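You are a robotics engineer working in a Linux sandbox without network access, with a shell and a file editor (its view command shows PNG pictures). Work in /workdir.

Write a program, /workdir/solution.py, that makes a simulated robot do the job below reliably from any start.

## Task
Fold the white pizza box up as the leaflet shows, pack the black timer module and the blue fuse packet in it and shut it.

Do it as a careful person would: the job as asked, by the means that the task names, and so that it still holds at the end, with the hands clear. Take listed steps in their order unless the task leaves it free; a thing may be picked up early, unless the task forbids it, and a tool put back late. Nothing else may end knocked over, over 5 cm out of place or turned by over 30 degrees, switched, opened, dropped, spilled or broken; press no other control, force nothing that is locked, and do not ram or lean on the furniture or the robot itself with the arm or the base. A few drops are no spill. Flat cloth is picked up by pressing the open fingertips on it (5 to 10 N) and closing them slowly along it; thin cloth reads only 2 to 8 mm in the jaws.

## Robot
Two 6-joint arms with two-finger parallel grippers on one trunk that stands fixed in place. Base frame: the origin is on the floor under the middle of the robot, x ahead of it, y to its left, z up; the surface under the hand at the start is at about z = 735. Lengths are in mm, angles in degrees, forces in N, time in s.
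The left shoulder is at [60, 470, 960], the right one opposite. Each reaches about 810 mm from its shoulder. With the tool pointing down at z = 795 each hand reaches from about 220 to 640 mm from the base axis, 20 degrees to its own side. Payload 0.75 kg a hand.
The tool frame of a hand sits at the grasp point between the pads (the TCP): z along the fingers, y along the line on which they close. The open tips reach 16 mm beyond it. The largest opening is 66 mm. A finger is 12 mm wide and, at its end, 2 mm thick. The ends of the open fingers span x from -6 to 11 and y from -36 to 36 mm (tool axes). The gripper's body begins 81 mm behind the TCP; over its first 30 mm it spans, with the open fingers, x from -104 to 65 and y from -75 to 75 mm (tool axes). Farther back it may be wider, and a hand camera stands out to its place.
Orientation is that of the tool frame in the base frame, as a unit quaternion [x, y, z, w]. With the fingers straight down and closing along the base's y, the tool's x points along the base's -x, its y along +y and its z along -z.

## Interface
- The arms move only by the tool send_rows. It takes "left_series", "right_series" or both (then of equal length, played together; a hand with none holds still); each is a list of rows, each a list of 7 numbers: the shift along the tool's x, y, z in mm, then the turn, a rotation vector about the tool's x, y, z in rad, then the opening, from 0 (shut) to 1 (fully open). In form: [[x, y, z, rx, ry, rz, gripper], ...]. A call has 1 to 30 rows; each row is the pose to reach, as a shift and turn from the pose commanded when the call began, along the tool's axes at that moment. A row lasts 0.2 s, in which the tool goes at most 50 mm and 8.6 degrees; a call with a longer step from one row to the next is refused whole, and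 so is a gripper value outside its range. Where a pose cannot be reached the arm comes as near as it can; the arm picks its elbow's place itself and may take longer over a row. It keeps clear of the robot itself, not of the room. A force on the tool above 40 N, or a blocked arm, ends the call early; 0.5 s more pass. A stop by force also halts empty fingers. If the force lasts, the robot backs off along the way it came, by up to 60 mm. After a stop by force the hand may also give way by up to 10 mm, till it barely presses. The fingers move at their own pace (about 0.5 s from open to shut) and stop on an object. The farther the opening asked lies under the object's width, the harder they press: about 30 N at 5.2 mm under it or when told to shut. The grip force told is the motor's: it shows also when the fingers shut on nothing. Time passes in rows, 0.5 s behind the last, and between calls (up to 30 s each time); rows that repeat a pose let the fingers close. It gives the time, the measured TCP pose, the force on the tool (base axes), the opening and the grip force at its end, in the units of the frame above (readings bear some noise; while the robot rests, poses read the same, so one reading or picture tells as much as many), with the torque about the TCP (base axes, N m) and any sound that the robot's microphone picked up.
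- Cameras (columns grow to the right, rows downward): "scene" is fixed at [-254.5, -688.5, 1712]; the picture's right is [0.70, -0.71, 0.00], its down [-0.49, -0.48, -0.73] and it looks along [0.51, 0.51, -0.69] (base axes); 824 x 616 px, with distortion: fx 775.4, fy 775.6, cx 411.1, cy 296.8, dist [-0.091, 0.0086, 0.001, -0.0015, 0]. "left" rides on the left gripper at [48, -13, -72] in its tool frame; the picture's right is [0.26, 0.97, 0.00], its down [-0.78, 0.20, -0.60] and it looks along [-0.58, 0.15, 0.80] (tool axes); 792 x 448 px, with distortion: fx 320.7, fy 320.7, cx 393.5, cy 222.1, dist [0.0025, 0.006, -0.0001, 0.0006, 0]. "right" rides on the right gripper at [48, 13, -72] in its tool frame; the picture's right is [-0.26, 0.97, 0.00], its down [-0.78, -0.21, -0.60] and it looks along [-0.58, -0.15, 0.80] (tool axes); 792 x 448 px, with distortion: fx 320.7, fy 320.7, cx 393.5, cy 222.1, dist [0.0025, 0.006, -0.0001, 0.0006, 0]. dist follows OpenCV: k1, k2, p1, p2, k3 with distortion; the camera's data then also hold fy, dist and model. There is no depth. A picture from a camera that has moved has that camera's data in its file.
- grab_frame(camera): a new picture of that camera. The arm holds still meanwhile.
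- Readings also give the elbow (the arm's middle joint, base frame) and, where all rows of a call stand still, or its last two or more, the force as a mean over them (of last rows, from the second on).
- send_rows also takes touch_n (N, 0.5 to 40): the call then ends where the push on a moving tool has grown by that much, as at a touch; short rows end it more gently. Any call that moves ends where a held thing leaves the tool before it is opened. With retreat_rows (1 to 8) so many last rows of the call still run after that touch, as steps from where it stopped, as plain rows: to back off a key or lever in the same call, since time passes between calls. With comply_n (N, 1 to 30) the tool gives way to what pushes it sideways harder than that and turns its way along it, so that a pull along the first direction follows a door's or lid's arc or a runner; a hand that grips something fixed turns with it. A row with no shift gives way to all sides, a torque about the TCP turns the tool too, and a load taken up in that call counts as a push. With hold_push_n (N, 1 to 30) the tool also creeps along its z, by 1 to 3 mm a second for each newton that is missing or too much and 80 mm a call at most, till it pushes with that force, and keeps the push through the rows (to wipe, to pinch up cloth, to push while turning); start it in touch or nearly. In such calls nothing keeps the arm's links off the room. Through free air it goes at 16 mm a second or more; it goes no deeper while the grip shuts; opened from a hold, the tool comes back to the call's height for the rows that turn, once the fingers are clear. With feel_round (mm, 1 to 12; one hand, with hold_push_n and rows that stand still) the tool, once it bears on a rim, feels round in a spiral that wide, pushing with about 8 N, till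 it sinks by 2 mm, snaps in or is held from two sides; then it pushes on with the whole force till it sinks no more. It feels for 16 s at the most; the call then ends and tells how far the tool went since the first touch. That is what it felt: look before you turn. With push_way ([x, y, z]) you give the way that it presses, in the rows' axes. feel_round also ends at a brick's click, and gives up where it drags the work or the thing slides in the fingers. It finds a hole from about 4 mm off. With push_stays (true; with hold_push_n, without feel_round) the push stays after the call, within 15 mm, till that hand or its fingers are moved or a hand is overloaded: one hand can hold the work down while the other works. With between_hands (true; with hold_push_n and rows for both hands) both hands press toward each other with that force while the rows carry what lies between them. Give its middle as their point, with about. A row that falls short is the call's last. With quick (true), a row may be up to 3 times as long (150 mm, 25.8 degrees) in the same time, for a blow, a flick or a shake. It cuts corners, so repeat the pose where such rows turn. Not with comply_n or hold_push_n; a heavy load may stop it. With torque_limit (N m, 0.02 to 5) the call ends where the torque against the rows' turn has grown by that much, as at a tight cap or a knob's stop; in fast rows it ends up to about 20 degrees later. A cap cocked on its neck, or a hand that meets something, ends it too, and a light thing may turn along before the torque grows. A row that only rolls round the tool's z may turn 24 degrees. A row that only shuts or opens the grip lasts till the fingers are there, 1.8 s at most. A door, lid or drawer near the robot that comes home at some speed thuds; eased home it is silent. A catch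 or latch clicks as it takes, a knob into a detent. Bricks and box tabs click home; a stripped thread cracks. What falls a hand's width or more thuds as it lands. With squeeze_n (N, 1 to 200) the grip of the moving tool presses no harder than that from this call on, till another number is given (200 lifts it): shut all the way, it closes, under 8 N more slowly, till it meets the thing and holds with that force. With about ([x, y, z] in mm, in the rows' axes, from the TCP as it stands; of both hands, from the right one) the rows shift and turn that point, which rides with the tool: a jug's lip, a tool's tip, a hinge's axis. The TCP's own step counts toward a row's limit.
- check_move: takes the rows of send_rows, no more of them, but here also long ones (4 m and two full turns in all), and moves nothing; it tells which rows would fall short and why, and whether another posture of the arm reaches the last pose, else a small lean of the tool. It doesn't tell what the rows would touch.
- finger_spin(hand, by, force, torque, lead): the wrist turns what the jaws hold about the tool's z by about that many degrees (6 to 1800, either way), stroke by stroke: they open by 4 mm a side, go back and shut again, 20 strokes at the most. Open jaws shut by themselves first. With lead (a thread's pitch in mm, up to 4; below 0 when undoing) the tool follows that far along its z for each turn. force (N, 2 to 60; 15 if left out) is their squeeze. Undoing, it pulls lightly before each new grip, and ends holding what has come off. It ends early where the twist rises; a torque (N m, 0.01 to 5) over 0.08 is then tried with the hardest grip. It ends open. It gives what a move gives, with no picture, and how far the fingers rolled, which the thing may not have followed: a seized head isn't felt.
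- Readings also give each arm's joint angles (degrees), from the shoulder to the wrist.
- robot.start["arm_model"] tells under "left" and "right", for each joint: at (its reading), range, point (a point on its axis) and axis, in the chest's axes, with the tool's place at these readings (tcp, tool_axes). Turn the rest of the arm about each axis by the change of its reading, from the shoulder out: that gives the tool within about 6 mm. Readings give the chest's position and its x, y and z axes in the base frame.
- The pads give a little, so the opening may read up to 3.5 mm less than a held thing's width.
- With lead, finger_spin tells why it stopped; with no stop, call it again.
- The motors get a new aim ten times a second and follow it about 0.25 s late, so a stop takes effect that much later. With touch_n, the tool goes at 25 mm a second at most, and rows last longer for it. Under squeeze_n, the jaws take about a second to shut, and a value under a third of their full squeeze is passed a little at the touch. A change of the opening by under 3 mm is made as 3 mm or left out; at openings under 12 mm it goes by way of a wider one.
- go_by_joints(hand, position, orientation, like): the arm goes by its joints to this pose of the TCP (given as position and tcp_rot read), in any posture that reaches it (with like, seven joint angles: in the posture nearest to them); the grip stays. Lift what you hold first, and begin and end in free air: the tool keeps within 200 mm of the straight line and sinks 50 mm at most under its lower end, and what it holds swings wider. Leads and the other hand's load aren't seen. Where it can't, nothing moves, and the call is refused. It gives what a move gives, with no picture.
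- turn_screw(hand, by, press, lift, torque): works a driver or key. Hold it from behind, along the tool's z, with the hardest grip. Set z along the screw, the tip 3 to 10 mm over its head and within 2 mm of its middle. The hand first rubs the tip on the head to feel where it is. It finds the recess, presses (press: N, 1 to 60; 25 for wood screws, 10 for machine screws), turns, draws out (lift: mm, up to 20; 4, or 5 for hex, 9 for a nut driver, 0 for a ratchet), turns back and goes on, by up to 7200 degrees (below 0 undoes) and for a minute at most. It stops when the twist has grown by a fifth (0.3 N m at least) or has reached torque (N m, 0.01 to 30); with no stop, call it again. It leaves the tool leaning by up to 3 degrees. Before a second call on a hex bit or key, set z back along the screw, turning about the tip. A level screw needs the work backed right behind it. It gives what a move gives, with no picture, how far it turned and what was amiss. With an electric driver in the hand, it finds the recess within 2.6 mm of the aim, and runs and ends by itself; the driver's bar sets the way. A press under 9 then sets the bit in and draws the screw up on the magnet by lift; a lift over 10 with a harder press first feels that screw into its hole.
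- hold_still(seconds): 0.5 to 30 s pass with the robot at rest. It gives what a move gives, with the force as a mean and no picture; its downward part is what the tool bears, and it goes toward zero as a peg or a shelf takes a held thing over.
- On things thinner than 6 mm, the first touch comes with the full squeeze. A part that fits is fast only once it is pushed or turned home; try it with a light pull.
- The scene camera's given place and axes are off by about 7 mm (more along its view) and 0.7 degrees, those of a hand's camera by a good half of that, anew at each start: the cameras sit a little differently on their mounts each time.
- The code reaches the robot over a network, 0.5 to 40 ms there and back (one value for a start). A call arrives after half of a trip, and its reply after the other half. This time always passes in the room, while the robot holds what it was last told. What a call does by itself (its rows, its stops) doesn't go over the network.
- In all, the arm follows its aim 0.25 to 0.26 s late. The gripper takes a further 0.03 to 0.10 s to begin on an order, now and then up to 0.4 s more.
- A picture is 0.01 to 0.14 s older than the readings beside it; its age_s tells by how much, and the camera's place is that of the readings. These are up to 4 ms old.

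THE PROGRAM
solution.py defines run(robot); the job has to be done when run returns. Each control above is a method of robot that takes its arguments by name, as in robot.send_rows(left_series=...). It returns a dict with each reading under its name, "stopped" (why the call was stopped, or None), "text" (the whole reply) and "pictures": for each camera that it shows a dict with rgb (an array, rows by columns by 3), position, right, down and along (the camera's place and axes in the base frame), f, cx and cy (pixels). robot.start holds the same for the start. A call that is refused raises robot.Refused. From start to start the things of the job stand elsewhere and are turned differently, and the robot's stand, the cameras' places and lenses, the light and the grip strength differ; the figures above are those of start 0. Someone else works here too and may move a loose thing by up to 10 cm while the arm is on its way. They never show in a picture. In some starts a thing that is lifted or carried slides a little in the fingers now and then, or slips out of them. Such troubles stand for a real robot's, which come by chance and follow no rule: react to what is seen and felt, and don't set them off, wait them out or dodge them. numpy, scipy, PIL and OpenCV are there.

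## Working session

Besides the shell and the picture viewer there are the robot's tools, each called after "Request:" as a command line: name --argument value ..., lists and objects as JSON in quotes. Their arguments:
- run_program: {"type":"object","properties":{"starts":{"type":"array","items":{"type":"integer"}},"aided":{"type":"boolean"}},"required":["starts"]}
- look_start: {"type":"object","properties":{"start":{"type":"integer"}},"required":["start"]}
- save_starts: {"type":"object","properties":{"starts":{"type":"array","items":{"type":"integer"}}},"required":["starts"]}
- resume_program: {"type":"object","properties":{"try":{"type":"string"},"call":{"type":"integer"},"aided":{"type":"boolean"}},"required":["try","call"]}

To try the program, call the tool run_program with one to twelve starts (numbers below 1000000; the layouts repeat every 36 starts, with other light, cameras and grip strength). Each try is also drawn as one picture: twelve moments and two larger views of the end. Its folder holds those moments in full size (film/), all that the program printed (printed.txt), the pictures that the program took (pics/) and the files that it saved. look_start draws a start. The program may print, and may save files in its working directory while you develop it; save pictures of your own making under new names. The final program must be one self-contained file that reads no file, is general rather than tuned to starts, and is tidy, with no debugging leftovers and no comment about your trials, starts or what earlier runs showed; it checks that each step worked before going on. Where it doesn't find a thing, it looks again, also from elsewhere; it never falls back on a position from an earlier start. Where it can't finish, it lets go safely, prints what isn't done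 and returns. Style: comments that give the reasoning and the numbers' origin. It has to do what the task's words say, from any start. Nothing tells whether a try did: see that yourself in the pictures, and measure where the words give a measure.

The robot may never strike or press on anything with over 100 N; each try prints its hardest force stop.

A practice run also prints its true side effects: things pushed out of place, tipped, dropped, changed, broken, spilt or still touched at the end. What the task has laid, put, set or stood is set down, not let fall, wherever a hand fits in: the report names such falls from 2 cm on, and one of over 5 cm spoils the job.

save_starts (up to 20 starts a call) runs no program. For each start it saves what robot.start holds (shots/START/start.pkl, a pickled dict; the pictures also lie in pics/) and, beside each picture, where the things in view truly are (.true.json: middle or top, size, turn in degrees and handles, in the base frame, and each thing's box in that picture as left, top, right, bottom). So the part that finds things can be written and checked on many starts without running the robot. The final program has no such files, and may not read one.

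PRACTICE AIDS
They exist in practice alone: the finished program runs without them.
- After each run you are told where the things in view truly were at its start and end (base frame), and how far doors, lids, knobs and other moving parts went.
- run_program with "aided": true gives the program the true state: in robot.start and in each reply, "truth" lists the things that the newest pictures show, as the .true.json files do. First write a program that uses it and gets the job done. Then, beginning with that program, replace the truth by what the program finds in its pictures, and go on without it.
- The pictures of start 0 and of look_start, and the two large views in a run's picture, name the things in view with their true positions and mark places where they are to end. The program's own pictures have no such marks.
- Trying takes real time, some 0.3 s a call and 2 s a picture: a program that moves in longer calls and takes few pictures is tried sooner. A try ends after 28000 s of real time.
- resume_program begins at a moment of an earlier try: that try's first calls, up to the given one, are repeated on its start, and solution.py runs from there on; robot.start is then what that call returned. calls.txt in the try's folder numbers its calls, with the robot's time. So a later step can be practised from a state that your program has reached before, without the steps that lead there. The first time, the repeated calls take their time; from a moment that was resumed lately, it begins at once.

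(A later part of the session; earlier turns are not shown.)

```bash
cd /workdir && sed -n 1415,1820p solution.py
```

```text
# ---------------------------------------------------------------- the steps
# A crease that was folded to some angle and held there for about 10 s springs back to
# 0.68 times that angle less 12 degrees. All folds overshoot by that rule.
SKEWS = {(sign, skew): abs(skew) / 5 for sign in (1, -1) for skew in (0, -15, 15, -30, 30)}
PINCHES = {(s, sign, lean): abs(lean) / 6 for s, sign, lean in product((1, -1), (1, -1), (0, 15, -15, 30, -30))}
NOTHING = np.zeros((0, 4))
RAISED = 7.    # degrees at which a fingertip fits under a panel's free edge


def scoop(edge, d, slope, tilt, sign, skew, under):
    """The outer finger of the open hand on the lower corner of a free edge that points along d,
    its tip `under` mm past that corner but 2 mm off the table."""
    down = -d * sind(tilt + 5) - Z * cosd(tilt + 5)
    corner = edge - (Z * cosd(slope) - d * sind(slope)) * CARD / 2
    depth = np.clip((corner[2] - TABLE - 2 - abs(skew) / 12) / -down[2], 0, under)
    return Pose(corner + down * depth, leaning(-d, tilt, sign * d) @ Ry(skew), finger(sign), OPEN)


def wall_pinch(box, v, s, sign, lean):
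    """The shut fingers 19 mm down a side wall, leaning along it."""
    point, R = box.on('side+' if s > 0 else 'side-', 115 * s, v)
    n = R[:, 2]
    return Pose(point, frame(n * n[2] - Z, n * sign) @ Ry(lean * sign))


class Step:
    """One hand works on the card while the other holds the box down with a fingertip.

    A step tells whether it is `done`, which creases it changes and to what (`result`), the `ways`
    to do it, the working hand's `pose` at each stage, and the `spots` on which to hold.
    """
    push, ways, name, tried, tries = 14., SKEWS, '', (), 0

    def __str__(self):
        return f'{type(self).__name__.lower()} {self.name}'.strip()

    def bent(self, box, a):
        return box.but({self.name: a})

    def moving_card(self, box):
        return np.vstack([self.bent(box, a).standing() for a in self.stages(box)])

    def work(self, box):
        return Strokes(self.ways, lambda *way: [self.pose(box, a, *way) for a in self.stages(box)], box.standing())

    def holds(self, box):
        return Strokes(fingertip_ways(self.spots), lambda spot, *way: [fingertip(box.at(*spot, CARD), *way)],
                       self.moving_card(box), presses=True)

    def team(self, box):
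        box = box.but(place=(0, 0, 0))
        return Team(self.work(box), self.holds(box))

    def plan(self, eyes):
        """Score, hand, way and helping ways where the box lies now. Ways that were tried before count for less."""
        team = self.team(eyes.box)
        for strokes in (team.work, *team.helps):
            strokes.cost += [2 * self.tried.count(way) for way in strokes.ways]
        return team.choose(eyes.room, eyes.box.place)

    def perform(self, eyes, hand, way, helps):
        self.eyes, self.bot, self.way, self.helps = eyes, eyes.bot, way, helps
        self.tried += (way, *helps)
        self.arm = getattr(self.bot, hand)
        self.helper = self.bot.other(self.arm)
        self.run()

    @property
    def box(self):
        return self.eyes.box

    def at(self, a, **details):
        return self.pose(self.box, a, *self.way, **details)

    def hold_pose(self):
        spot, *way = self.helps[0]
        return self.box.placed(fingertip(Box().at(*spot, CARD), *way))

    def engage(self, hover):
        """Bring both hands over the box, make sure that it is still there, and hold it down."""
        self.bot.travel({self.arm: hover, self.helper: self.hold_pose().slack(Z * 22)}, self.eyes.headroom())
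        self.eyes.glance(self.helper, strict=True)
        hold = self.hold_pose()
        Path(self.helper).to(hold.slack(Z * 6), 2).to(hold.but(load=-Z * self.push), 4).play()
        self.eyes.glance(self.arm, self.loose())

    def loose(self):
        """The creases that holding the box down may change."""
        return ()

    def line_up(self, pose, rows=None):
        Path(self.arm).to(pose, rows).play()
        self.arm.settle()
        if self.arm.short() > 8:
            raise Trouble('something is in the way of the fingers')

    def leave(self, path):
        """Play the working hand's way out. The other lets go at its end, or first if it is in the way."""
        late = Path(self.helper).wait(len(path) - 2).relax().by(Z * 60)
        if self.bot.keep_apart([path, late]):
            path.play(late)
        else:
            self.release()
            if not self.bot.keep_apart([path]):
                Path(self.helper).by(20 * Z - 70 * SIGN[self.helper.hand] * Y).play()
            path.play()

    def release(self):
        """The holding hand backs off along its fingers, or straight up if the other hand is in that way."""
        back, up = (Path(self.helper).relax().by(way) for way in (-70 * self.helper.goal.R[:, 2], 60 * Z))
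        (back if self.bot.keep_apart([back]) else up).play()


class Lift(Step):
    """Give a side its first bend: hold it flat and lift the blank by the opposite edge.

    A flat edge leaves no gap for a finger, so that one is lifted by friction, pushing 7 N against it.
    """
    top = 48.

    def __init__(self, name, far):
        self.name, self.far, self.result = name, far, {name: 14.}
        _, (u, v), (s, _), _ = PANELS[name]
        self.spots = [(u + 19 * s, v + shift) for shift in (0, -12, 12)]

    def done(self, box):
        return box.angle[self.name] >= RAISED

    def stages(self, box):
        return 0, self.top / 2, self.top

    def work(self, box):
        flat = bool(box.angle[self.far] < RAISED)
        self.ways = {(flat, sign, skew): cost for (sign, skew), cost in SKEWS.items() if not (flat and skew)}
        return super().work(box)

    def moving_card(self, box):
        hinge, d, _ = box.crease(self.name)
        card = hinge + (box.but({self.name: 0}).points() - hinge) @ rmat(np.cross(Z, d) * self.top).T
        return np.insert(card[card[:, 2] > TABLE + 8], 3, 3., axis=1)

    def pose(self, box, a, flat, sign, skew):
        hinge, (far_hinge, d, depth) = box.crease(self.name)[0], box.crease(self.far)
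        # The lifted side gives way by about a fifth of the angle.
        r, slope = d * cosd(a) + Z * sind(a), 1.2 * a + box.angle[self.far]
        edge = hinge + r * norm(far_hinge - hinge) + (d * cosd(slope) + Z * sind(slope)) * depth
        if flat:
            return scoop(edge, d, slope, 8 + .3 * a, sign, 0, 0).but(load=.3 * Z - 7 * r)
        return scoop(edge, d, slope, 26, sign, skew, 12 + a / 6)

    def loose(self):
        return self.name, self.far

    def run(self):
        arm, flat, d = self.arm, self.way[0], self.box.crease(self.far)[1]
        self.engage(self.at(0).slack(d * (6 if flat else 18) + Z * 40))
        start = self.at(0)
        self.line_up(start.slack(d * 5 + Z * 10 if flat else d * 16 + Z))
        if flat:
            Path(arm).to(start.but(d * 4, load=-1.5 * Z), 3).wait(1).to(start.but(load=start.load - Z), 4).play()
            for a in (.2, .6, 1.2):    # it slips unless the fingertip leaves the table slowly
                Path(arm).through([self.at(a)]).play()
        path = Path(arm) if flat else Path(arm).to(start, 3)
        path.through(map(self.at, (2, 3, 4.5, 6, 8, *steps(8, self.top, 2.5)))).play()
        path = Path(arm).through(self.at(a).but(load=self.at(a).load * np.interp(a, [15, 30], [0, .5]))
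                                 for a in steps(self.top, 13, 5))
        self.leave(path.by(d * 22).by(Z * 30).wait(1))


class Fold(Step):
    """Get a finger under a raised panel and fold it over to `top`, from where it springs back."""

    def __init__(self, name, spots, top, least, rest):
        self.name, self.spots, self.top, self.least, self.result = name, spots, top, least, {name: rest}

    def done(self, box):
        return box.angle[self.name] >= self.least or box.raised

    def stages(self, box):
        return box.angle[self.name], 60, 90, (90 + self.top) / 2, self.top

    def pose(self, box, a, sign, skew):
        hinge, d, depth = box.crease(self.name)
        r, n = d * cosd(a) + Z * sind(a), Z * cosd(a) - d * sind(a)
        pose = scoop(hinge + r * depth, d, a, np.interp(a, [20, 90, 172], [26, 6, 28]), sign, skew, 11)
        # Past upright the fingertip itself bears on the panel's outer face.
        point = hinge + r * (depth - 11) - n * CARD / 2 if a > 85 else pose.point
        return pose.but(point=point, load=n * np.interp(a - box.angle[self.name], [0, 20, 160], [0, 2, 4]))

    def loose(self):
        return [NAMES[i] for i in family(NAMES.index(self.name))[:-1]]

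    def run(self):
        d = self.box.crease(self.name)[1]
        self.engage(self.at(self.box.angle[self.name]).slack(d * 20 + Z * 30))
        start = self.box.angle[self.name]
        self.line_up(self.at(start).slack(d * 16 + Z))
        Path(self.arm).to(self.at(start), 3).through(map(self.at, steps(start, self.top, 7))).play()
        self.bot.hold(10)
        self.leave(Path(self.arm).through(self.at(a).slack() for a in steps(self.top, .6 * self.top - 8, 10)).by(Z * 55))


class Ear(Step):
    """Pinch an ear from above and roll the wrist. Pushed from outside, it would only tilt its side wall."""
    push = 9.
    ways = {(sign, lean, direction): lean / 4 for sign in (1, -1) for lean in (0, 15, 28)
            for direction in range(0, 360 if lean else 1, 45)}

    def __init__(self, end, tag):
        self.end, self.name, self.side, self.s = end, f'{end} ear{tag}', 'side' + tag, int(tag + '1')
        # A front ear must stay short of square, or the inner wall lands on it. A back ear that stays
        # short hangs over the back wall and locks it.
        self.e, self.top, self.least = (-1, 146., 80) if end == 'front' else (1, 153., 85)
        self.result = {self.name: self.least + 6.}

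    def done(self, box):
        return box.angle[self.name] >= self.least or box.angle[self.end] > 30

    def holds(self, box):
        far = (130, 180) if self.end == 'front' else (-100, -135) if box.angle['front'] < 30 else (-15, 175)
        self.spots = [(u, v) for v in far for u in (0, -50 * self.s)]
        return super().holds(box)

    def stages(self, box):
        return np.linspace(box.angle[self.name], self.top, 6)

    def pose(self, box, a, sign, lean, direction, width=0., wall=76.):
        """The side wall leans out to `wall` meanwhile, which lifts the ear's corner off the floor."""
        side = np.interp(a - box.angle[self.name], [0, 40], [box.angle[self.side], wall if box.angle['front'] < 30 else 89])
        point, R = box.but({self.name: a, self.side: side}).on(self.name, 115 * self.s, 93 * self.e)
        z, n = box.R @ Rz(direction) @ X * np.tan(np.radians(lean)) - self.s * R[:, 0], R[:, 2]
        return Pose(point, frame(z - n * (n @ z), n * sign), TIP, width)

    def run(self):
        self.engage(self.at(self.box.angle[self.name], width=26).slack(Z * 35))
        start = self.box.angle[self.name]
        self.line_up(self.at(start, width=26), 4)
        self.arm.pinch(self.at(start), 200)
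        Path(self.arm).through(map(self.at, steps(start, self.top, 7))).play()
        self.bot.hold(8)
        path = Path(self.arm).through(self.at(a, wall=wall) for a, wall in np.linspace((self.top, 76), (.58 * self.top, 84), 9))
        path.to(self.at(.58 * self.top, wall=92), 2).wait(2).to(self.at(.58 * self.top, wall=86), 1)
        self.leave(path.by(0, 3, width=20).by(Z * 55))


class Tip(Step):
    """Give a panel its first bend: hold it flat and tip the box up by one of its side walls."""
    top = 42.

    def __init__(self, name, spot, along=25):
        self.name, self.spots, self.along, self.result = name, [spot], along, {name: 16.}
        self.ways = {way: cost for way, cost in PINCHES.items() if way[0] * spot[0] <= 0}

    def done(self, box):
        return box.angle[self.name] >= (12 if self.name == 'front' else 9) or box.raised    # two fingers go under the front wall

    def stages(self, box):
        return np.linspace(0, self.top, 6)

    def turn(self, box, a):
        """The box tips about the crease or, for a wing, about the edge of the base 6 mm beyond it."""
        hinge, d, _ = box.crease(self.name)
        return hinge + 6 * box.U * (d @ box.U), rmat(np.cross(Z, d) * a)

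    def moving_card(self, box):
        (hinge, T), card = self.turn(box, self.top), box.but({self.name: 0}).standing()
        return np.vstack([card, np.insert(hinge + (card[:, :3] - hinge) @ T.T, 3, 3., axis=1)])

    def pose(self, box, a, *way, width=0.):
        pinch, (hinge, T) = wall_pinch(box, self.along, *way), self.turn(box, a)
        return Pose(hinge + T @ (pinch.point - hinge), T @ pinch.R, TIP, width)

    def loose(self):
        return [NAMES[i] for i in family(NAMES.index(self.name))[:-1]]

    def run(self):
        arm, back = self.arm, -self.at(0).R[:, 2]
        self.engage(self.at(0, width=30).slack(back * 35))
        self.line_up(self.at(0, width=30), 4)
        arm.pinch(self.at(0), 6)    # softly, so that the hand does not twist the wall
        Path(arm).through(self.at(a).but(load=2 * Z) for a in steps(0, self.top, 4)).play(laden=True)
        self.bot.hold(3)
        Path(arm).through(map(self.at, steps(self.top, .45 * self.top, 5))).play()
        self.release()    # held any longer, the panel would be bent flat again
        Path(arm).through(map(self.at, steps(.45 * self.top, 0, 5))).by(0, 3, width=28).by(back * 45).play(squeeze_n=200)


class Roll(Step):
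    """Raise the front wall, curl the inner wall over the ears and push its tabs into the slots.

    The inner finger leads the inner wall; the outer one comes to back the front wall. The stage
    `a` is the sum of the three creases' angles.
    """
    push, name, result = 16., 'front', ROLLED
    spots = [(u, v) for v in (30, 38) for u in (0, 20, -20)]
    ways = {(u, *way): cost for u in (20, -20) for way, cost in SKEWS.items()}

    def done(self, box):
        return box.rolled

    def start(self, box):
        return box.total(*ROLLED)

    def stages(self, box):
        return [max(a, self.start(box)) for a in (0, 60, 90, 120, 160, 190, 210, 230, 270)]

    def bent(self, box, a):
        front = min(box.angle['front'] + a - self.start(box), 90)
        top = min(box.angle['top'] + (a - front - box.angle['top'] - box.angle['inner']) * .6, 80)
        return box.but({'front': front, 'top': top, 'inner': a - front - top})

    def pose(self, box, a, u, sign, skew):
        V, start, bent = box.V, self.start(box), self.bent(box, a)
        point, R = bent.on('inner', u, -111.3 - np.interp(a, [190, 235], [31, 37]), -1)
        if a < 76:
            # The outer finger lies 10 mm lower than the inner one and has to stay off the table.
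            point = bent.on('inner', u, -152.3, -1)[0]
            point += np.clip(point[2] - TABLE - 12.5, 0, 11) * (V * sind(14) - Z * cosd(14))
        tilt = np.interp(a, [90, 180, 200, 225, 250], [35, 20, 8, -2, -3])
        width = np.interp(a, [45, 90, 150, 180], [14, 66, 66, 46]) if a < 190 else (box.local(point)[1] + 64) / cosd(tilt)
        load = R[:, 2] * min(np.interp(a, [85, 100], [2.5, 6]), (a - start) / 10) + V * np.interp(a, [190, 250], [0, 6])
        return Pose(point, leaning(V, tilt, sign * V) @ Ry(skew), finger(sign, width + 3 * (a < 150)), width, load)

    def ridge(self, box, u, tilt, sign, skew):
        """The shut fingers on an end of the wall's top, leaning in along it."""
        way = -np.sign(u) * box.U
        return Pose(box.at(u, -55.5, 49), leaning(way, tilt, sign * way) @ Ry(skew))

    def team(self, box):
        box = box.but(place=(0, 0, 0))
        ways = {(u, tilt, sign, skew): abs(tilt - 25) / 5 + abs(skew) / 5
                for u, tilt, sign, skew in product((-72, 72), (25, 35), (1, -1), (0, 10, -10))}
        team = Team(self.work(box), self.holds(box), Strokes(ways, lambda *way: [self.ridge(box, *way)], box.standing()))
        team.gaps[1] = team.work.gaps_to(team.helps[1], slice(-1, None))    # it comes only at the end
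        return team

    def loose(self):
        return tuple(self.result)

    def run(self):
        arm, helper, V = self.arm, self.helper, self.box.V
        self.engage(self.at(self.start(self.box)).slack(Z * 30 - V * 20))
        start = self.start(self.box)
        self.line_up(self.at(start).slack(Z * 12 * (start > 90) - V * 16))
        Path(arm).to(self.at(start), 3).through(map(self.at, steps(start, 270, 6))).play()
        Path(arm).through([self.at(270).but(width=0.)]).wait(5).play()
        for _ in range(3):
            if arm.width > 12:
                self.bot.hold(2)
        Path(arm).wait(2).play(squeeze_n=16)
        # The tabs click in only if the wall is pressed down while the pinching fingers slide down it.
        ridge = self.ridge(self.box, *self.helps[1])
        back, side = -ridge.R[:, 2], self.box.U * np.sign(self.helps[1][0])
        path = Path(helper).relax().by(Z * 70).over(ridge.slack(side * 20 + V * 90 + Z * 40), 80)
        path.to(ridge.slack(back * 30)).to(ridge.slack(Z * 6)).play()
        helper.settle()
        self.bot.heard, pinch = '', Pose(arm.point(), arm.goal.R)
        Path(helper).to(ridge.but(load=-Z * 20), 5).wait(1).play()
        for force in (8, 14, 20, 26):
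            Path(arm).to(pinch.but(load=-Z * force), 2).wait(3).play()
            if self.bot.heard.count('click') >= 2:
                break
        Path(arm).to(Pose(arm.point(), pinch.R), 3).by(0, 3, width=40).wait(1).play(squeeze_n=200)
        Path(helper).relax().by(back * 40).play()
        Path(arm).by(Z * 60).play()


class Raise(Step):
    """Swing the back wall and the lid up, leading them by the flap's outer face.

    The fingertip sticks to the card and would buckle the lid if it crept toward the crease, so
    it runs on a spiral that widens by 2.5 mm.
    """
    name, top, result = 'back', 100., {'back': 45., 'lid': 4.}
    spots = [(u, v) for v in (0, 15) for u in (0, -30, 30)]

    def done(self, box):
        return box.raised

    def stages(self, box):
        return np.linspace(box.angle['back'], self.top, 6)

    def bent(self, box, a):
        return box.but({'back': min(a, 90), 'lid': box.angle['lid'] + max(a - 90, 0)})

    def pose(self, box, a, sign, skew):
        raised = self.bent(box, a)
        _, along, n = raised.on('lid', 0, 0)[1].T
        point = raised.on('flap', 0, 225.7, -1)[0] + along * np.interp(a, [0, 90], [1, 3.5])
        R = leaning(-box.V, np.interp(a, [0, 30, 70], [38, 30, 18]), sign * box.V) @ Ry(skew)
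        return Pose(point, R, finger(sign), OPEN, n * np.interp(a - box.angle['back'], [0, 15], [0, 1.8]))

    def run(self):
        V = self.box.V
        # The flap overhangs the fingertip's place by 17 mm, and by 26 mm if it lies flat.
        self.engage(self.at(self.box.angle['back']).slack(V * 35 + Z * 55))
        start = self.box.angle['back']
        self.line_up(self.at(start).slack(V * 30))
        Path(self.arm).to(self.at(start), 5).through(map(self.at, steps(start, self.top, 4))).play()
        self.bot.hold(8)
        self.leave(Path(self.arm).through(self.at(a).slack() for a in steps(self.top, 36, 8)).by(V * 12).by(Z * 70))


class Pack(Step):
    """The right hand takes one of the goods across its width and sets it down in its half of the box.
```

```bash
cd /workdir && sed -n 2120,2243p solution.py; ls tries | tail -30
```

```text
        Path(arm).by(0, 3, width=28).by(-45 * arm.goal.R[:, 2]).play(squeeze_n=200)


# ---------------------------------------------------------------- the job
def leaflet(box):
    """The stages of the job in the leaflet's order. Within a stage the first step that is missing comes next."""
    near, far = '-+' if cosd(box.place[2]) > 0 else '+-'
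    s = {'-': -1, '+': 1}
    # The flap is left springy, at about 55 degrees: its push on the front wall is what keeps the lid shut.
    flap = [Tip('flap', (0, 238)), Fold('flap', [(0, 140), (0, 125), (-40, 130), (40, 130)], 97, 40, 54.)]
    wings = [*(Tip('wing' + tag, (106 * s[tag], 175), 0) for tag in (near, far)),
             *(Fold('wing' + tag, [(-u * s[tag], v) for u, v in ((20, 140), (10, 160), (-10, 130), (45, 135))], 161, 88, 97.)
               for tag in (far, near))]
    return [
        [Lift('side' + near, 'side' + far), Lift('side' + far, 'side' + near),
         *(Fold('side' + tag, [(-u * s[tag], v) for v in (0, 35, -35) for u in (15, 35)], 148, 78, 86.) for tag in (near, far))],
        [Ear('front', far), Ear('front', near)],
        [Ear('back', near), Ear('back', far)],
        [Tip('front', (0, -88)), Roll()],
        flap,
        wings,
        # What is already folded is checked once more, since it cannot be mended with the lid up.
        [Roll(), Ear('back', near), Ear('back', far), *flap, *wings, Raise()],
        [Pack(good, u) for good, u in zip(goods(), (-33, 39))],
        [Raise(), Shut()]]


class Job:
    def __init__(self, robot):
        self.bot = Bot(robot)
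        self.eyes = Eyes(self.bot)
        self.stages = leaflet(self.eyes.box)

    def attempt(self, action, *arguments):
        """Do something, and get the hands out of it if it goes wrong."""
        try:
            action(*arguments)
            return True
        except Exception as trouble:
            print('That went wrong:', trouble)
            self.let_go()
            return False

    def let_go(self):
        """Open the fingers of the hands that are down at the work and draw them back, or else straight up one by one."""
        for arms, back in ((self.bot.arms, 30), (self.bot.arms[:1], 0), (self.bot.arms[1:], 0), (self.bot.arms[:1], 0)):
            paths = [Path(arm).by(0, 4, width=min(arm.width + 14, OPEN)) for arm in arms if arm.point()[2] < TABLE + 130]
            with suppress(Trouble):
                self.bot.play([path.by(-path.end.R[:, 2] * back).by(Z * 50) for path in paths], squeeze_n=200)
                if back:
                    return

    def look(self, result=()):
        """Each look is from somewhere else and covers 35 degrees either way. The later ones allow for a box that was spun round."""
        turns = 0, 0, 0, 65, -65, 0, 130, -130, 180
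        if not any(self.attempt(self.eyes.look, dict(result), i % 5, turn) for i, turn in enumerate(turns)):
            raise Trouble('the box was not found again')

    def move_box(self, coming):
        """Bring the box to a place that suits the coming steps, in as few strokes as the arms allow."""
        eyes = self.eyes
        goal, promised = best_place(eyes.room, eyes.box, coming)
        for _ in range(12):
            off = norm(difference(PLACES[goal], eyes.box.place) * SLIDE_MM)
            if off < 8 or off < 35 and coming[0].plan(eyes)[0] > min(promised - 3, 6) and eyes.lies_well():
                return
            before, route = routes(eyes.room, eyes.box)[1], [goal]
            while before[route[-1]] >= 0:
                route.append(before[route[-1]])
            kind, moves = Draw if has_handle(eyes.box) else Slide, []
            route = [i for i in route if norm(difference(PLACES[i], eyes.box.place) * SLIDE_MM) < kind.longest] or [route[-1]]
            for target in dict.fromkeys(route[int(part * (len(route) - 1))] for part in (0, .3, .5, .7, .85)):
                moves.append(kind(eyes.room, eyes.box, difference(PLACES[target], eyes.box.place)))
                if moves[-1].score > 4:
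                    break
            move = max(moves, key=lambda m: m.score)
            if move.score < -10:
                return
            self.attempt(move.perform, eyes)
            self.look()

    def finish(self, stage, later):
        eyes, placed = self.eyes, False
        while missing := [step for step in stage if not step.done(eyes.box)]:
            step = missing[0]
            score, *plan = step.plan(eyes)
            # A lid that is most of the way down covers the side walls, by which the box would be taken.
            if not placed and (score < 3 or not eyes.lies_well()) and eyes.box.total('back', 'lid') < 130:
                self.move_box(missing + later)
                placed = True
                continue
            step.tries, placed = step.tries + 1, False
            if step.tries > 7:
                raise Trouble(f'the step "{step}" did not work')
            if score > -15:
                print('Next:', step)
                self.attempt(step.perform, eyes, *plan)
                self.look(step.result)

    def work(self):
        self.eyes.calibrate()
        self.look()
        self.stages = leaflet(self.eyes.box)
        while len(self.stages) > 1:
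            self.finish(self.stages[0], sum(self.stages[1:], []))
            del self.stages[0]
        self.finish(self.stages[0], [])
        # The lid has to stay shut by itself.
        self.bot.hold(10)
        self.look()
        self.finish(self.stages[0], [])

    def missing(self):
        return dict.fromkeys(str(step) for stage in self.stages for step in stage if not step.done(self.eyes.box))


def run(robot):
    job = Job(robot)
    try:
        job.work()
        print('The box is folded, packed and shut.')
    except Exception as trouble:
        job.let_go()
        print(f'Stopped, since {trouble}. Not done: {", ".join(job.missing()) or "the last check"}.')ls: cannot access 'tries': No such file or directory
```

Request:
run_program --starts '[362,365,368,371,374,377,380,383,386,389,392,395]'

```text
start 362: the program ran to its end; ended at 1205 s after 547 calls; force stops 0; side effects: none; picture: runs/075_start362/film.png
truly, at the start (base frame, mm): white pizza box middle [464.0, 36.0, 736.0], turned 9.0 degrees; black timer module middle [484.0, -236.0, 752.0], turned -95.0 degrees; white pizza box inside top [464.0, 38.0, 738.0], turned 9.0 degrees; blue fuse packet middle [404.0, -229.0, 752.0], turned -95.0 degrees; small goods board middle [439.0, -232.0, 739.0], turned -95.0 degrees; white pizza box left back ear middle [340.0, 100.0, 736.0], turned to 0.0 degrees (shut 90.0, open 0.0); white pizza box left lid wing middle [337.0, 182.0, 736.0], turned to 0.0 degrees (shut 90.0, open 0.0); white pizza box left side middle [352.0, 19.0, 736.0], turned to 0.0 degrees (shut 90.0, open 0.0); white pizza box back wall middle [451.0, 119.0, 736.0], turned to -0.0 degrees (shut 90.0, open 0.0); white pizza box lid middle [439.0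, 196.0, 736.0], turned to -0.0 degrees (shut 90.0, open 0.0); yellow towel middle [609.0, -437.0, 759.0], its own corners [[627.0, -353.0, 738.0], [683.0, -443.0, 740.0], [641.0, -587.0, 748.0], [632.0, -372.0, 775.0]], 24% lying open; white pizza box lid flap middle [427.0, 268.0, 736.0], turned to 0.0 degrees (shut 90.0, open 0.0); white pizza box left front ear middle [366.0, -65.0, 736.0], turned to -0.0 degrees (shut 90.0, open 0.0); white pizza box inner wall middle [485.0, -95.0, 736.0], turned to 0.0 degrees (shut 90.0, open 0.0); white pizza box front wall middle [477.0, -46.0, 736.0], turned to -0.0 degrees (shut 90.0, open 0.0); white pizza box right lid wing middle [540.0, 214.0, 736.0], turned to 0.0 degrees (shut 90.0, open 0.0)
truly, at the end (base frame, mm): white pizza box inside top [366.0, -40.0, 738.0], turned -1.0 degrees; white pizza box wall top middle [365.0, -100.0, 780.0], turned to 82.3 degrees (shut 90.0, open 0.0); white pizza box front wall middle [365.0, -104.0, 758.0], turned to 89.4 degrees (shut 90.0, open 0.0); white pizza box inner wall middle [365.0, -97.0, 759.0], turned to 96.6 degrees (shut 90.0, open 0.0); white pizza box lid flap middle [365.0, -92.0, 756.0], turned to 83.4 degrees (shut 90.0, open 0.0); white pizza box lid middle [366.0, -35.0, 776.0], turned to 96.0 degrees (shut 90.0, open 0.0); white pizza box left lid wing middle [279.0, -35.0, 760.0], turned to 89.2 degrees (shut 90.0, open 0.0); white pizza box left side middle [275.0, -40.0, 758.0], turned to 90.5 degrees (shut 90.0, open 0.0); white pizza box right lid wing middle [452.0, -38.0, 760.0], turned to 95.1 degrees (shut 90.0, open 0.0); white pizza box right side middle [458.0, -44.0, 758.0], turned to 89.8 degrees (shut 90.0, open 0.0); white pizza box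 back wall middle [368.0, 21.0, 758.0], turned to 87.3 degrees (shut 90.0, open 0.0); small goods board middle [439.0, -232.0, 739.0], turned -95.0 degrees; yellow towel middle [609.0, -437.0, 759.0], its own corners [[627.0, -353.0, 738.0], [683.0, -443.0, 740.0], [641.0, -587.0, 748.0], [632.0, -372.0, 775.0]], 24% lying open
truly, parts that move: white pizza box left back ear turns from 90 (shut) to 0 (open) degrees: 0 at the start, -20.2 to 151.9 on the way, 89.2 at the end; white pizza box left lid wing turns from 90 (shut) to 0 (open) degrees: 0 at the start, 0 to 153.1 on the way, 89.2 at the end; white pizza box left side turns from 90 (shut) to 0 (open) degrees: 0 at the start, 0 to 143.2 on the way, 90.5 at the end; white pizza box back wall turns from 90 (shut) to 0 (open) degrees: -0 at the start, -2.4 to 90.6 on the way, 87.3 at the end; white pizza box lid turns from 90 (shut) to 0 (open) degrees: -0 at the start, -0.1 to 96 on the way, 96 at the end; white pizza box lid flap turns from 90 (shut) to 0 (open) degrees: 0 at the start, -0.1 to 94 on the way, 83.4 at the end; white pizza box left front ear turns from 90 (shut) to 0 (open) degrees: -0 at the start, -20.2 to 146.1 on the way, 89.6 at the end; white pizza box inner wall turns from 90 (shut) to 0 (open) degrees: 0 at the start, 0 to 121 on the way, 96.6 at the end
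Next: lift side-
Next: lift side+
Next: fold side-
Next: fold side+
Next: ear front ear+
Next: ear front ear-
Next: ear back ear-
Next: ear back ear+
Next: tip front
Next: roll front
Next: tip flap
Next: fold flap
Next: tip wing-
Next: tip wing+
Next: fold wing+
Next: fold wing-
Next: raise back
Next: pack timer module
Next: pack fuse packet
Next: shut lid
The box is folded, packed and shut.

start 365: the program ran to its end; ended at 1261 s after 556 calls; force stops 0; side effects: none; picture: runs/075_start365/film.png
truly, at the start (base frame, mm): white pizza box middle [389.0, 1.0, 736.0], turned -2.0 degrees; black timer module middle [470.0, -244.0, 752.0], turned -94.0 degrees; white pizza box inside top [389.0, 2.0, 738.0], turned -2.0 degrees; blue fuse packet middle [390.0, -239.0, 752.0], turned -94.0 degrees; white pizza box left side middle [276.0, 5.0, 736.0], turned to 0.0 degrees (shut 90.0, open 0.0); white pizza box left back ear middle [279.0, 87.0, 736.0], turned to 0.0 degrees (shut 90.0, open 0.0); white pizza box left front ear middle [273.0, -80.0, 736.0], turned to -0.0 degrees (shut 90.0, open 0.0); white pizza box back wall middle [392.0, 84.0, 736.0], turned to -0.0 degrees (shut 90.0, open 0.0); white pizza box left lid wing middle [292.0, 168.0, 736.0], turned to 0.0 degrees (shut 90.0, open 0.0); white pizza box front wall middle [386.0, -82.0, 736.0], turned to -0.0 degrees (shut 90.0, open 0.0); white pizza box wall top middle [385.0, -107.0, 736.0], turned to -0.0 degrees (shut 90.0, open 0.0); white pizza box lid middle [395.0, 162.0, 736.0], turned to -0.0 degrees (shut 90.0, open 0.0); small goods board middle [425.0, -241.0, 739.0], turned -94.0 degrees; yellow towel middle [609.0, -437.0, 759.0], its own corners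 [[627.0, -353.0, 738.0], [683.0, -443.0, 740.0], [641.0, -587.0, 748.0], [632.0, -372.0, 775.0]], 24% lying open; white pizza box inner wall middle [384.0, -132.0, 736.0], turned to 0.0 degrees (shut 90.0, open 0.0); white pizza box right side middle [502.0, -3.0, 736.0], turned to 0.0 degrees (shut 90.0, open 0.0)
truly, at the end (base frame, mm): white pizza box middle [400.0, -37.0, 736.0], turned 24.0 degrees; white pizza box inside top [399.0, -36.0, 738.0], turned 24.0 degrees; white pizza box wall top middle [424.0, -91.0, 780.0], turned to 79.9 degrees (shut 90.0, open 0.0); white pizza box left front ear middle [365.0, -117.0, 758.0], turned to 89.5 degrees (shut 90.0, open 0.0); white pizza box lid middle [397.0, -31.0, 776.0], turned to 96.0 degrees (shut 90.0, open 0.0); white pizza box left lid wing middle [320.0, -67.0, 760.0], turned to 96.2 degrees (shut 90.0, open 0.0); white pizza box left side middle [316.0, -75.0, 758.0], turned to 89.8 degrees (shut 90.0, open 0.0); white pizza box inner wall middle [422.0, -87.0, 760.0], turned to 99.0 degrees (shut 90.0, open 0.0); white pizza box front wall middle [425.0, -94.0, 758.0], turned to 89.4 degrees (shut 90.0, open 0.0); white pizza box lid flap middle [420.0, -83.0, 756.0], turned to 83.6 degrees (shut 90.0, open 0.0); white pizza box left back ear middle [315.0, -11.0, 758.0], turned to 89.3 degrees (shut 90.0, open 0.0); white pizza box back wall middle [375.0, 20.0, 758.0], turned to 87.3 degrees (shut 90.0, open 0.0); small goods board middle [425.0, -241.0, 739.0], turned -94.0 degrees; white pizza box right lid wing middle [477.0, 3.0, 760.0], turned to 92.9 degrees (shut 90.0, open 0.0); white pizza box right side middle [484.0, 0.0, 758.0], turned to 90.3 degrees (shut 90.0, open 0.0); yellow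 towel middle [609.0, -437.0, 759.0], its own corners [[627.0, -353.0, 738.0], [683.0, -443.0, 740.0], [641.0, -587.0, 748.0], [632.0, -372.0, 775.0]], 24% lying open
truly, parts that move: white pizza box left side turns from 90 (shut) to 0 (open) degrees: 0 at the start, 0 to 143.7 on the way, 89.8 at the end; white pizza box left back ear turns from 90 (shut) to 0 (open) degrees: 0 at the start, -21.5 to 152.8 on the way, 89.3 at the end; white pizza box left front ear turns from 90 (shut) to 0 (open) degrees: -0 at the start, -21.5 to 146.3 on the way, 89.5 at the end; white pizza box back wall turns from 90 (shut) to 0 (open) degrees: -0 at the start, -2.5 to 90.6 on the way, 87.3 at the end; white pizza box left lid wing turns from 90 (shut) to 0 (open) degrees: 0 at the start, 0 to 163 on the way, 96.2 at the end; white pizza box front wall turns from 90 (shut) to 0 (open) degrees: -0 at the start, -0.1 to 91.3 on the way, 89.4 at the end; white pizza box wall top turns from 90 (shut) to 0 (open) degrees: -0 at the start, -0 to 80 on the way, 79.9 at the end; white pizza box lid turns from 90 (shut) to 0 (open) degrees: -0 at the start, -0 to 96 on the way, 96 at the end
Next: lift side-
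Next: lift side+
Next: fold side-
Next: fold side+
Next: ear front ear+
Next: ear front ear-
Next: ear back ear-
Next: ear back ear+
Next: tip front
Next: roll front
Next: tip flap
Next: fold flap
Next: tip wing-
Next: tip wing+
Next: fold wing+
Next: fold wing-
Next: raise back
Next: pack timer module
Next: pack fuse packet
Next: shut lid
The box is folded, packed and shut.

start 368: the program ran to its end; ended at 1406 s after 629 calls; force stops 0; side effects: none; picture: runs/075_start368/film.png
truly, at the start (base frame, mm): white pizza box middle [438.0, 47.0, 736.0], turned -2.0 degrees; black timer module middle [412.0, -228.0, 752.0], turned 80.0 degrees; white pizza box inside top [438.0, 49.0, 738.0], turned -2.0 degrees; blue fuse packet middle [490.0, -242.0, 752.0], turned 80.0 degrees; white pizza box left side middle [324.0, 52.0, 736.0], turned to 0.0 degrees (shut 90.0, open 0.0); white pizza box left back ear middle [328.0, 134.0, 736.0], turned to 0.0 degrees (shut 90.0, open 0.0); white pizza box left front ear middle [321.0, -34.0, 736.0], turned to -0.0 degrees (shut 90.0, open 0.0); white pizza box back wall middle [441.0, 130.0, 736.0], turned to -0.0 degrees (shut 90.0, open 0.0); white pizza box front wall middle [434.0, -36.0, 736.0], turned to -0.0 degrees (shut 90.0, open 0.0); white pizza box left lid wing middle [342.0, 215.0, 736.0], turned to 0.0 degrees (shut 90.0, open 0.0); white pizza box wall top middle [433.0, -61.0, 736.0], turned to -0.0 degrees (shut 90.0, open 0.0); white pizza box lid middle [444.0, 208.0, 736.0], turned to -0.0 degrees (shut 90.0, open 0.0); white pizza box inner wall middle [432.0, -86.0, 736.0], turned to 0.0 degrees (shut 90.0, open 0.0); white pizza box right side middle [551.0, 42.0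, 736.0], turned to 0.0 degrees (shut 90.0, open 0.0); white pizza box right back ear middle [554.0, 125.0, 736.0], turned to 0.0 degrees (shut 90.0, open 0.0); small goods board middle [456.0, -236.0, 739.0], turned 80.0 degrees
truly, at the end (base frame, mm): white pizza box inside top [403.0, -19.0, 738.0], turned -20.0 degrees; white pizza box wall top middle [381.0, -76.0, 780.0], turned to 89.8 degrees (shut 90.0, open 0.0); white pizza box left back ear middle [359.0, 58.0, 758.0], turned to 89.5 degrees (shut 90.0, open 0.0); white pizza box front wall middle [380.0, -79.0, 758.0], turned to 89.3 degrees (shut 90.0, open 0.0); white pizza box inner wall middle [383.0, -72.0, 758.0], turned to 89.3 degrees (shut 90.0, open 0.0); white pizza box lid flap middle [384.0, -68.0, 756.0], turned to 83.5 degrees (shut 90.0, open 0.0); white pizza box lid middle [404.0, -14.0, 776.0], turned to 96.0 degrees (shut 90.0, open 0.0); white pizza box left lid wing middle [324.0, 14.0, 760.0], turned to 97.4 degrees (shut 90.0, open 0.0); white pizza box back wall middle [424.0, 38.0, 758.0], turned to 87.3 degrees (shut 90.0, open 0.0); white pizza box left side middle [316.0, 11.0, 758.0], turned to 89.7 degrees (shut 90.0, open 0.0); white pizza box right lid wing middle [484.0, -46.0, 760.0], turned to 93.5 degrees (shut 90.0, open 0.0); white pizza box right side middle [488.0, -53.0, 758.0], turned to 89.7 degrees (shut 90.0, open 0.0); small goods board middle [455.0, -230.0, 739.0], turned 77.0 degrees
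truly, parts that move: white pizza box left side turns from 90 (shut) to 0 (open) degrees: 0 at the start, 0 to 139.1 on the way, 89.7 at the end; white pizza box left back ear turns from 90 (shut) to 0 (open) degrees: 0 at the start, -10 to 151.1 on the way, 89.5 at the end; white pizza box left front ear turns from 90 (shut) to 0 (open) degrees: -0 at the start, -10.1 to 146.1 on the way, 89.5 at the end; white pizza box back wall turns from 90 (shut) to 0 (open) degrees: -0 at the start, -3 to 90.6 on the way, 87.3 at the end; white pizza box front wall turns from 90 (shut) to 0 (open) degrees: -0 at the start, -1.5 to 91.2 on the way, 89.3 at the end; white pizza box left lid wing turns from 90 (shut) to 0 (open) degrees: 0 at the start, 0 to 165 on the way, 97.4 at the end; white pizza box wall top turns from 90 (shut) to 0 (open) degrees: -0 at the start, -0.1 to 94.6 on the way, 89.8 at the end; white pizza box lid turns from 90 (shut) to 0 (open) degrees: -0 at the start, -0.2 to 96 on the way, 96 at the end
Next: lift side-
Next: lift side+
Next: fold side-
Next: fold side+
Next: ear front ear+
Next: ear front ear-
Next: ear back ear-
Next: ear back ear+
Next: tip front
Next: roll front
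Next: tip flap
Next: fold flap
Next: tip wing-
Next: tip wing+
Next: fold wing+
Next: fold wing-
Next: raise back
Next: pack timer module
Next: pack fuse packet
Next: shut lid
The box is folded, packed and shut.

start 371: the program ran to its end; ended at 1297 s after 579 calls; force stops 0; side effects: none; picture: runs/075_start371/film.png
truly, at the start (base frame, mm): white pizza box middle [392.0, 81.0, 736.0], turned -24.0 degrees; black timer module middle [382.0, -258.0, 752.0], turned 34.0 degrees; white pizza box inside top [393.0, 83.0, 738.0], turned -24.0 degrees; blue fuse packet middle [427.0, -324.0, 752.0], turned 34.0 degrees; white pizza box left side middle [289.0, 128.0, 736.0], turned to 0.0 degrees (shut 90.0, open 0.0); white pizza box front wall middle [358.0, 5.0, 736.0], turned to -0.0 degrees (shut 90.0, open 0.0); white pizza box left front ear middle [254.0, 50.0, 736.0], turned to -0.0 degrees (shut 90.0, open 0.0); white pizza box wall top middle [348.0, -18.0, 736.0], turned to -0.0 degrees (shut 90.0, open 0.0); white pizza box back wall middle [426.0, 157.0, 736.0], turned to -0.0 degrees (shut 90.0, open 0.0); white pizza box inner wall middle [338.0, -40.0, 736.0], turned to 0.0 degrees (shut 90.0, open 0.0); white pizza box left back ear middle [323.0, 203.0, 736.0], turned to 0.0 degrees (shut 90.0, open 0.0); white pizza box right side middle [495.0, 35.0, 736.0], turned to 0.0 degrees (shut 90.0, open 0.0); white pizza box right front ear middle [460.0, -43.0, 736.0], turned to -0.0 degrees (shut 90.0, open 0.0); white pizza box lid middle [458.0, 228.0, 736.0], turned to -0.0 degrees (shut 90.0, open 0.0); white pizza box right back ear middle [529.0, 110.0, 736.0], turned to 0.0 degrees (shut 90.0, open 0.0);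 small goods board middle [407.0, -295.0, 739.0], turned 34.0 degrees
truly, at the end (base frame, mm): white pizza box inside top [363.0, -38.0, 738.0], turned -1.0 degrees; white pizza box wall top middle [362.0, -99.0, 780.0], turned to 85.2 degrees (shut 90.0, open 0.0); white pizza box front wall middle [362.0, -102.0, 758.0], turned to 89.3 degrees (shut 90.0, open 0.0); white pizza box inner wall middle [362.0, -95.0, 759.0], turned to 93.8 degrees (shut 90.0, open 0.0); white pizza box lid flap middle [362.0, -90.0, 756.0], turned to 83.5 degrees (shut 90.0, open 0.0); white pizza box lid middle [363.0, -33.0, 776.0], turned to 96.0 degrees (shut 90.0, open 0.0); white pizza box left lid wing middle [278.0, -34.0, 760.0], turned to 95.6 degrees (shut 90.0, open 0.0); white pizza box left side middle [272.0, -39.0, 758.0], turned to 89.7 degrees (shut 90.0, open 0.0); white pizza box right lid wing middle [449.0, -36.0, 760.0], turned to 95.6 degrees (shut 90.0, open 0.0); white pizza box right side middle [455.0, -42.0, 758.0], turned to 90.4 degrees (shut 90.0, open 0.0); white pizza box back wall middle [364.0, 22.0, 758.0], turned to 87.3 degrees (shut 90.0, open 0.0); small goods board middle [407.0, -295.0, 739.0], turned 34.0 degrees; box leaflet middle [758.0, -4.0, 868.0], turned -101.0 degrees; yellow towel middle [609.0, -437.0, 759.0], its own corners [[627.0, -353.0, 738.0], [683.0, -443.0, 740.0], [641.0, -587.0, 748.0], [632.0, -372.0, 775.0]], 24% lying open
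truly, parts that move: white pizza box left side turns from 90 (shut) to 0 (open) degrees: 0 at the start, 0 to 143.5 on the way, 89.7 at the end; white pizza box front wall turns from 90 (shut) to 0 (open) degrees: -0 at the start, -0.1 to 91.4 on the way, 89.3 at the end; white pizza box left front ear turns from 90 (shut) to 0 (open) degrees: -0 at the start, -21.1 to 146.3 on the way, 89.5 at the end; white pizza box wall top turns from 90 (shut) to 0 (open) degrees: -0 at the start, -0 to 85.3 on the way, 85.2 at the end; white pizza box back wall turns from 90 (shut) to 0 (open) degrees: -0 at the start, -1.8 to 90.6 on the way, 87.3 at the end; white pizza box inner wall turns from 90 (shut) to 0 (open) degrees: 0 at the start, 0 to 109.9 on the way, 93.8 at the end; white pizza box left back ear turns from 90 (shut) to 0 (open) degrees: 0 at the start, -21 to 152.5 on the way, 89.5 at the end; white pizza box right side turns from 90 (shut) to 0 (open) degrees: 0 at the start, 0 to 140 on the way, 90.4 at the end
Next: lift side-
Next: lift side-
Next: lift side+
Next: fold side-
Next: fold side+
Next: ear front ear+
Next: ear front ear-
Next: ear back ear-
Next: ear back ear+
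Next: tip front
Next: roll front
Next: tip flap
Next: fold flap
Next: tip wing-
Next: tip wing+
Next: fold wing+
Next: fold wing-
Next: raise back
Next: pack timer module
Next: pack fuse packet
Next: shut lid
The box is folded, packed and shut.

start 374: the program ran to its end; ended at 1446 s after 605 calls; force stops 0; side effects: none; picture: runs/075_start374/film.png
truly, at the start (base frame, mm): white pizza box middle [445.0, 81.0, 736.0], turned 12.0 degrees; black timer module middle [373.0, -335.0, 752.0], turned 169.0 degrees; white pizza box inside top [444.0, 82.0, 738.0], turned 12.0 degrees; blue fuse packet middle [387.0, -257.0, 752.0], turned 169.0 degrees; white pizza box left side middle [334.0, 58.0, 736.0], turned to 0.0 degrees (shut 90.0, open 0.0); white pizza box left front ear middle [351.0, -26.0, 736.0], turned to -0.0 degrees (shut 90.0, open 0.0); small goods board middle [381.0, -291.0, 739.0], turned 169.0 degrees; white pizza box left back ear middle [317.0, 139.0, 736.0], turned to 0.0 degrees (shut 90.0, open 0.0); white pizza box front wall middle [461.0, -1.0, 736.0], turned to -0.0 degrees (shut 90.0, open 0.0); white pizza box wall top middle [467.0, -25.0, 736.0], turned to -0.0 degrees (shut 90.0, open 0.0); white pizza box inner wall middle [472.0, -49.0, 736.0], turned to 0.0 degrees (shut 90.0, open 0.0); white pizza box back wall middle [428.0, 162.0, 736.0], turned to -0.0 degrees (shut 90.0, open 0.0); yellow towel middle [609.0, -437.0, 759.0], its own corners [[627.0, -353.0, 738.0], [683.0, -443.0, 740.0], [641.0, -587.0, 748.0], [632.0, -372.0, 775.0]], 24% lying open; white pizza box left lid wing middle [310.0, 220.0, 736.0], turned to 0.0 degrees (shut 90.0, open 0.0); white pizza box lid middle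 [412.0, 239.0, 736.0], turned to -0.0 degrees (shut 90.0, open 0.0); white pizza box right side middle [555.0, 104.0, 736.0], turned to 0.0 degrees (shut 90.0, open 0.0)
truly, at the end (base frame, mm): white pizza box middle [338.0, 18.0, 736.0], turned 161.0 degrees; white pizza box inside top [338.0, 17.0, 738.0], turned 161.0 degrees; white pizza box wall top middle [357.0, 74.0, 780.0], turned to 84.4 degrees (shut 90.0, open 0.0); white pizza box lid middle [336.0, 12.0, 777.0], turned to 95.4 degrees (shut 90.0, open 0.0); white pizza box front wall middle [358.0, 77.0, 758.0], turned to 89.3 degrees (shut 90.0, open 0.0); white pizza box inner wall middle [356.0, 70.0, 759.0], turned to 94.6 degrees (shut 90.0, open 0.0); white pizza box right lid wing middle [256.0, 41.0, 761.0], turned to 97.3 degrees (shut 90.0, open 0.0); white pizza box right side middle [252.0, 47.0, 758.0], turned to 90.4 degrees (shut 90.0, open 0.0); white pizza box lid flap middle [354.0, 66.0, 757.0], turned to 84.1 degrees (shut 90.0, open 0.0); white pizza box back wall middle [318.0, -41.0, 758.0], turned to 87.3 degrees (shut 90.0, open 0.0); white pizza box right back ear middle [256.0, -16.0, 758.0], turned to 89.4 degrees (shut 90.0, open 0.0); white pizza box left lid wing middle [417.0, -14.0, 761.0], turned to 99.2 degrees (shut 90.0, open 0.0); white pizza box left side middle [425.0, -11.0, 758.0], turned to 89.7 degrees (shut 90.0, open 0.0); small goods board middle [381.0, -291.0, 739.0], turned 169.0 degrees
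truly, parts that move: white pizza box left side turns from 90 (shut) to 0 (open) degrees: 0 at the start, 0 to 140.5 on the way, 89.7 at the end; white pizza box left front ear turns from 90 (shut) to 0 (open) degrees: -0 at the start, -13.4 to 146 on the way, 89.5 at the end; white pizza box left back ear turns from 90 (shut) to 0 (open) degrees: 0 at the start, -13.4 to 152.8 on the way, 89.3 at the end; white pizza box front wall turns from 90 (shut) to 0 (open) degrees: -0 at the start, -0.1 to 91.3 on the way, 89.3 at the end; white pizza box wall top turns from 90 (shut) to 0 (open) degrees: -0 at the start, -0.1 to 84.4 on the way, 84.4 at the end; white pizza box inner wall turns from 90 (shut) to 0 (open) degrees: 0 at the start, 0 to 109.3 on the way, 94.6 at the end; white pizza box back wall turns from 90 (shut) to 0 (open) degrees: -0 at the start, -2.1 to 90.6 on the way, 87.3 at the end; white pizza box left lid wing turns from 90 (shut) to 0 (open) degrees: 0 at the start, 0 to 168 on the way, 99.2 at the end
Next: lift side-
Next: lift side+
Next: fold side-
Next: fold side+
Next: ear front ear+
Next: ear front ear-
Next: ear back ear-
Next: ear back ear+
Next: tip front
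Next: roll front
Next: tip flap
Next: fold flap
Next: tip wing-
Next: tip wing+
Next: fold wing+
Next: fold wing-
Next: raise back
That went wrong: the box was not seen
Next: pack timer module
Next: pack fuse packet
Next: shut lid
The box is folded, packed and shut.

start 377: the program ran to its end; ended at 1442 s after 647 calls; force stops 0; side effects: none; picture: runs/075_start377/film.png
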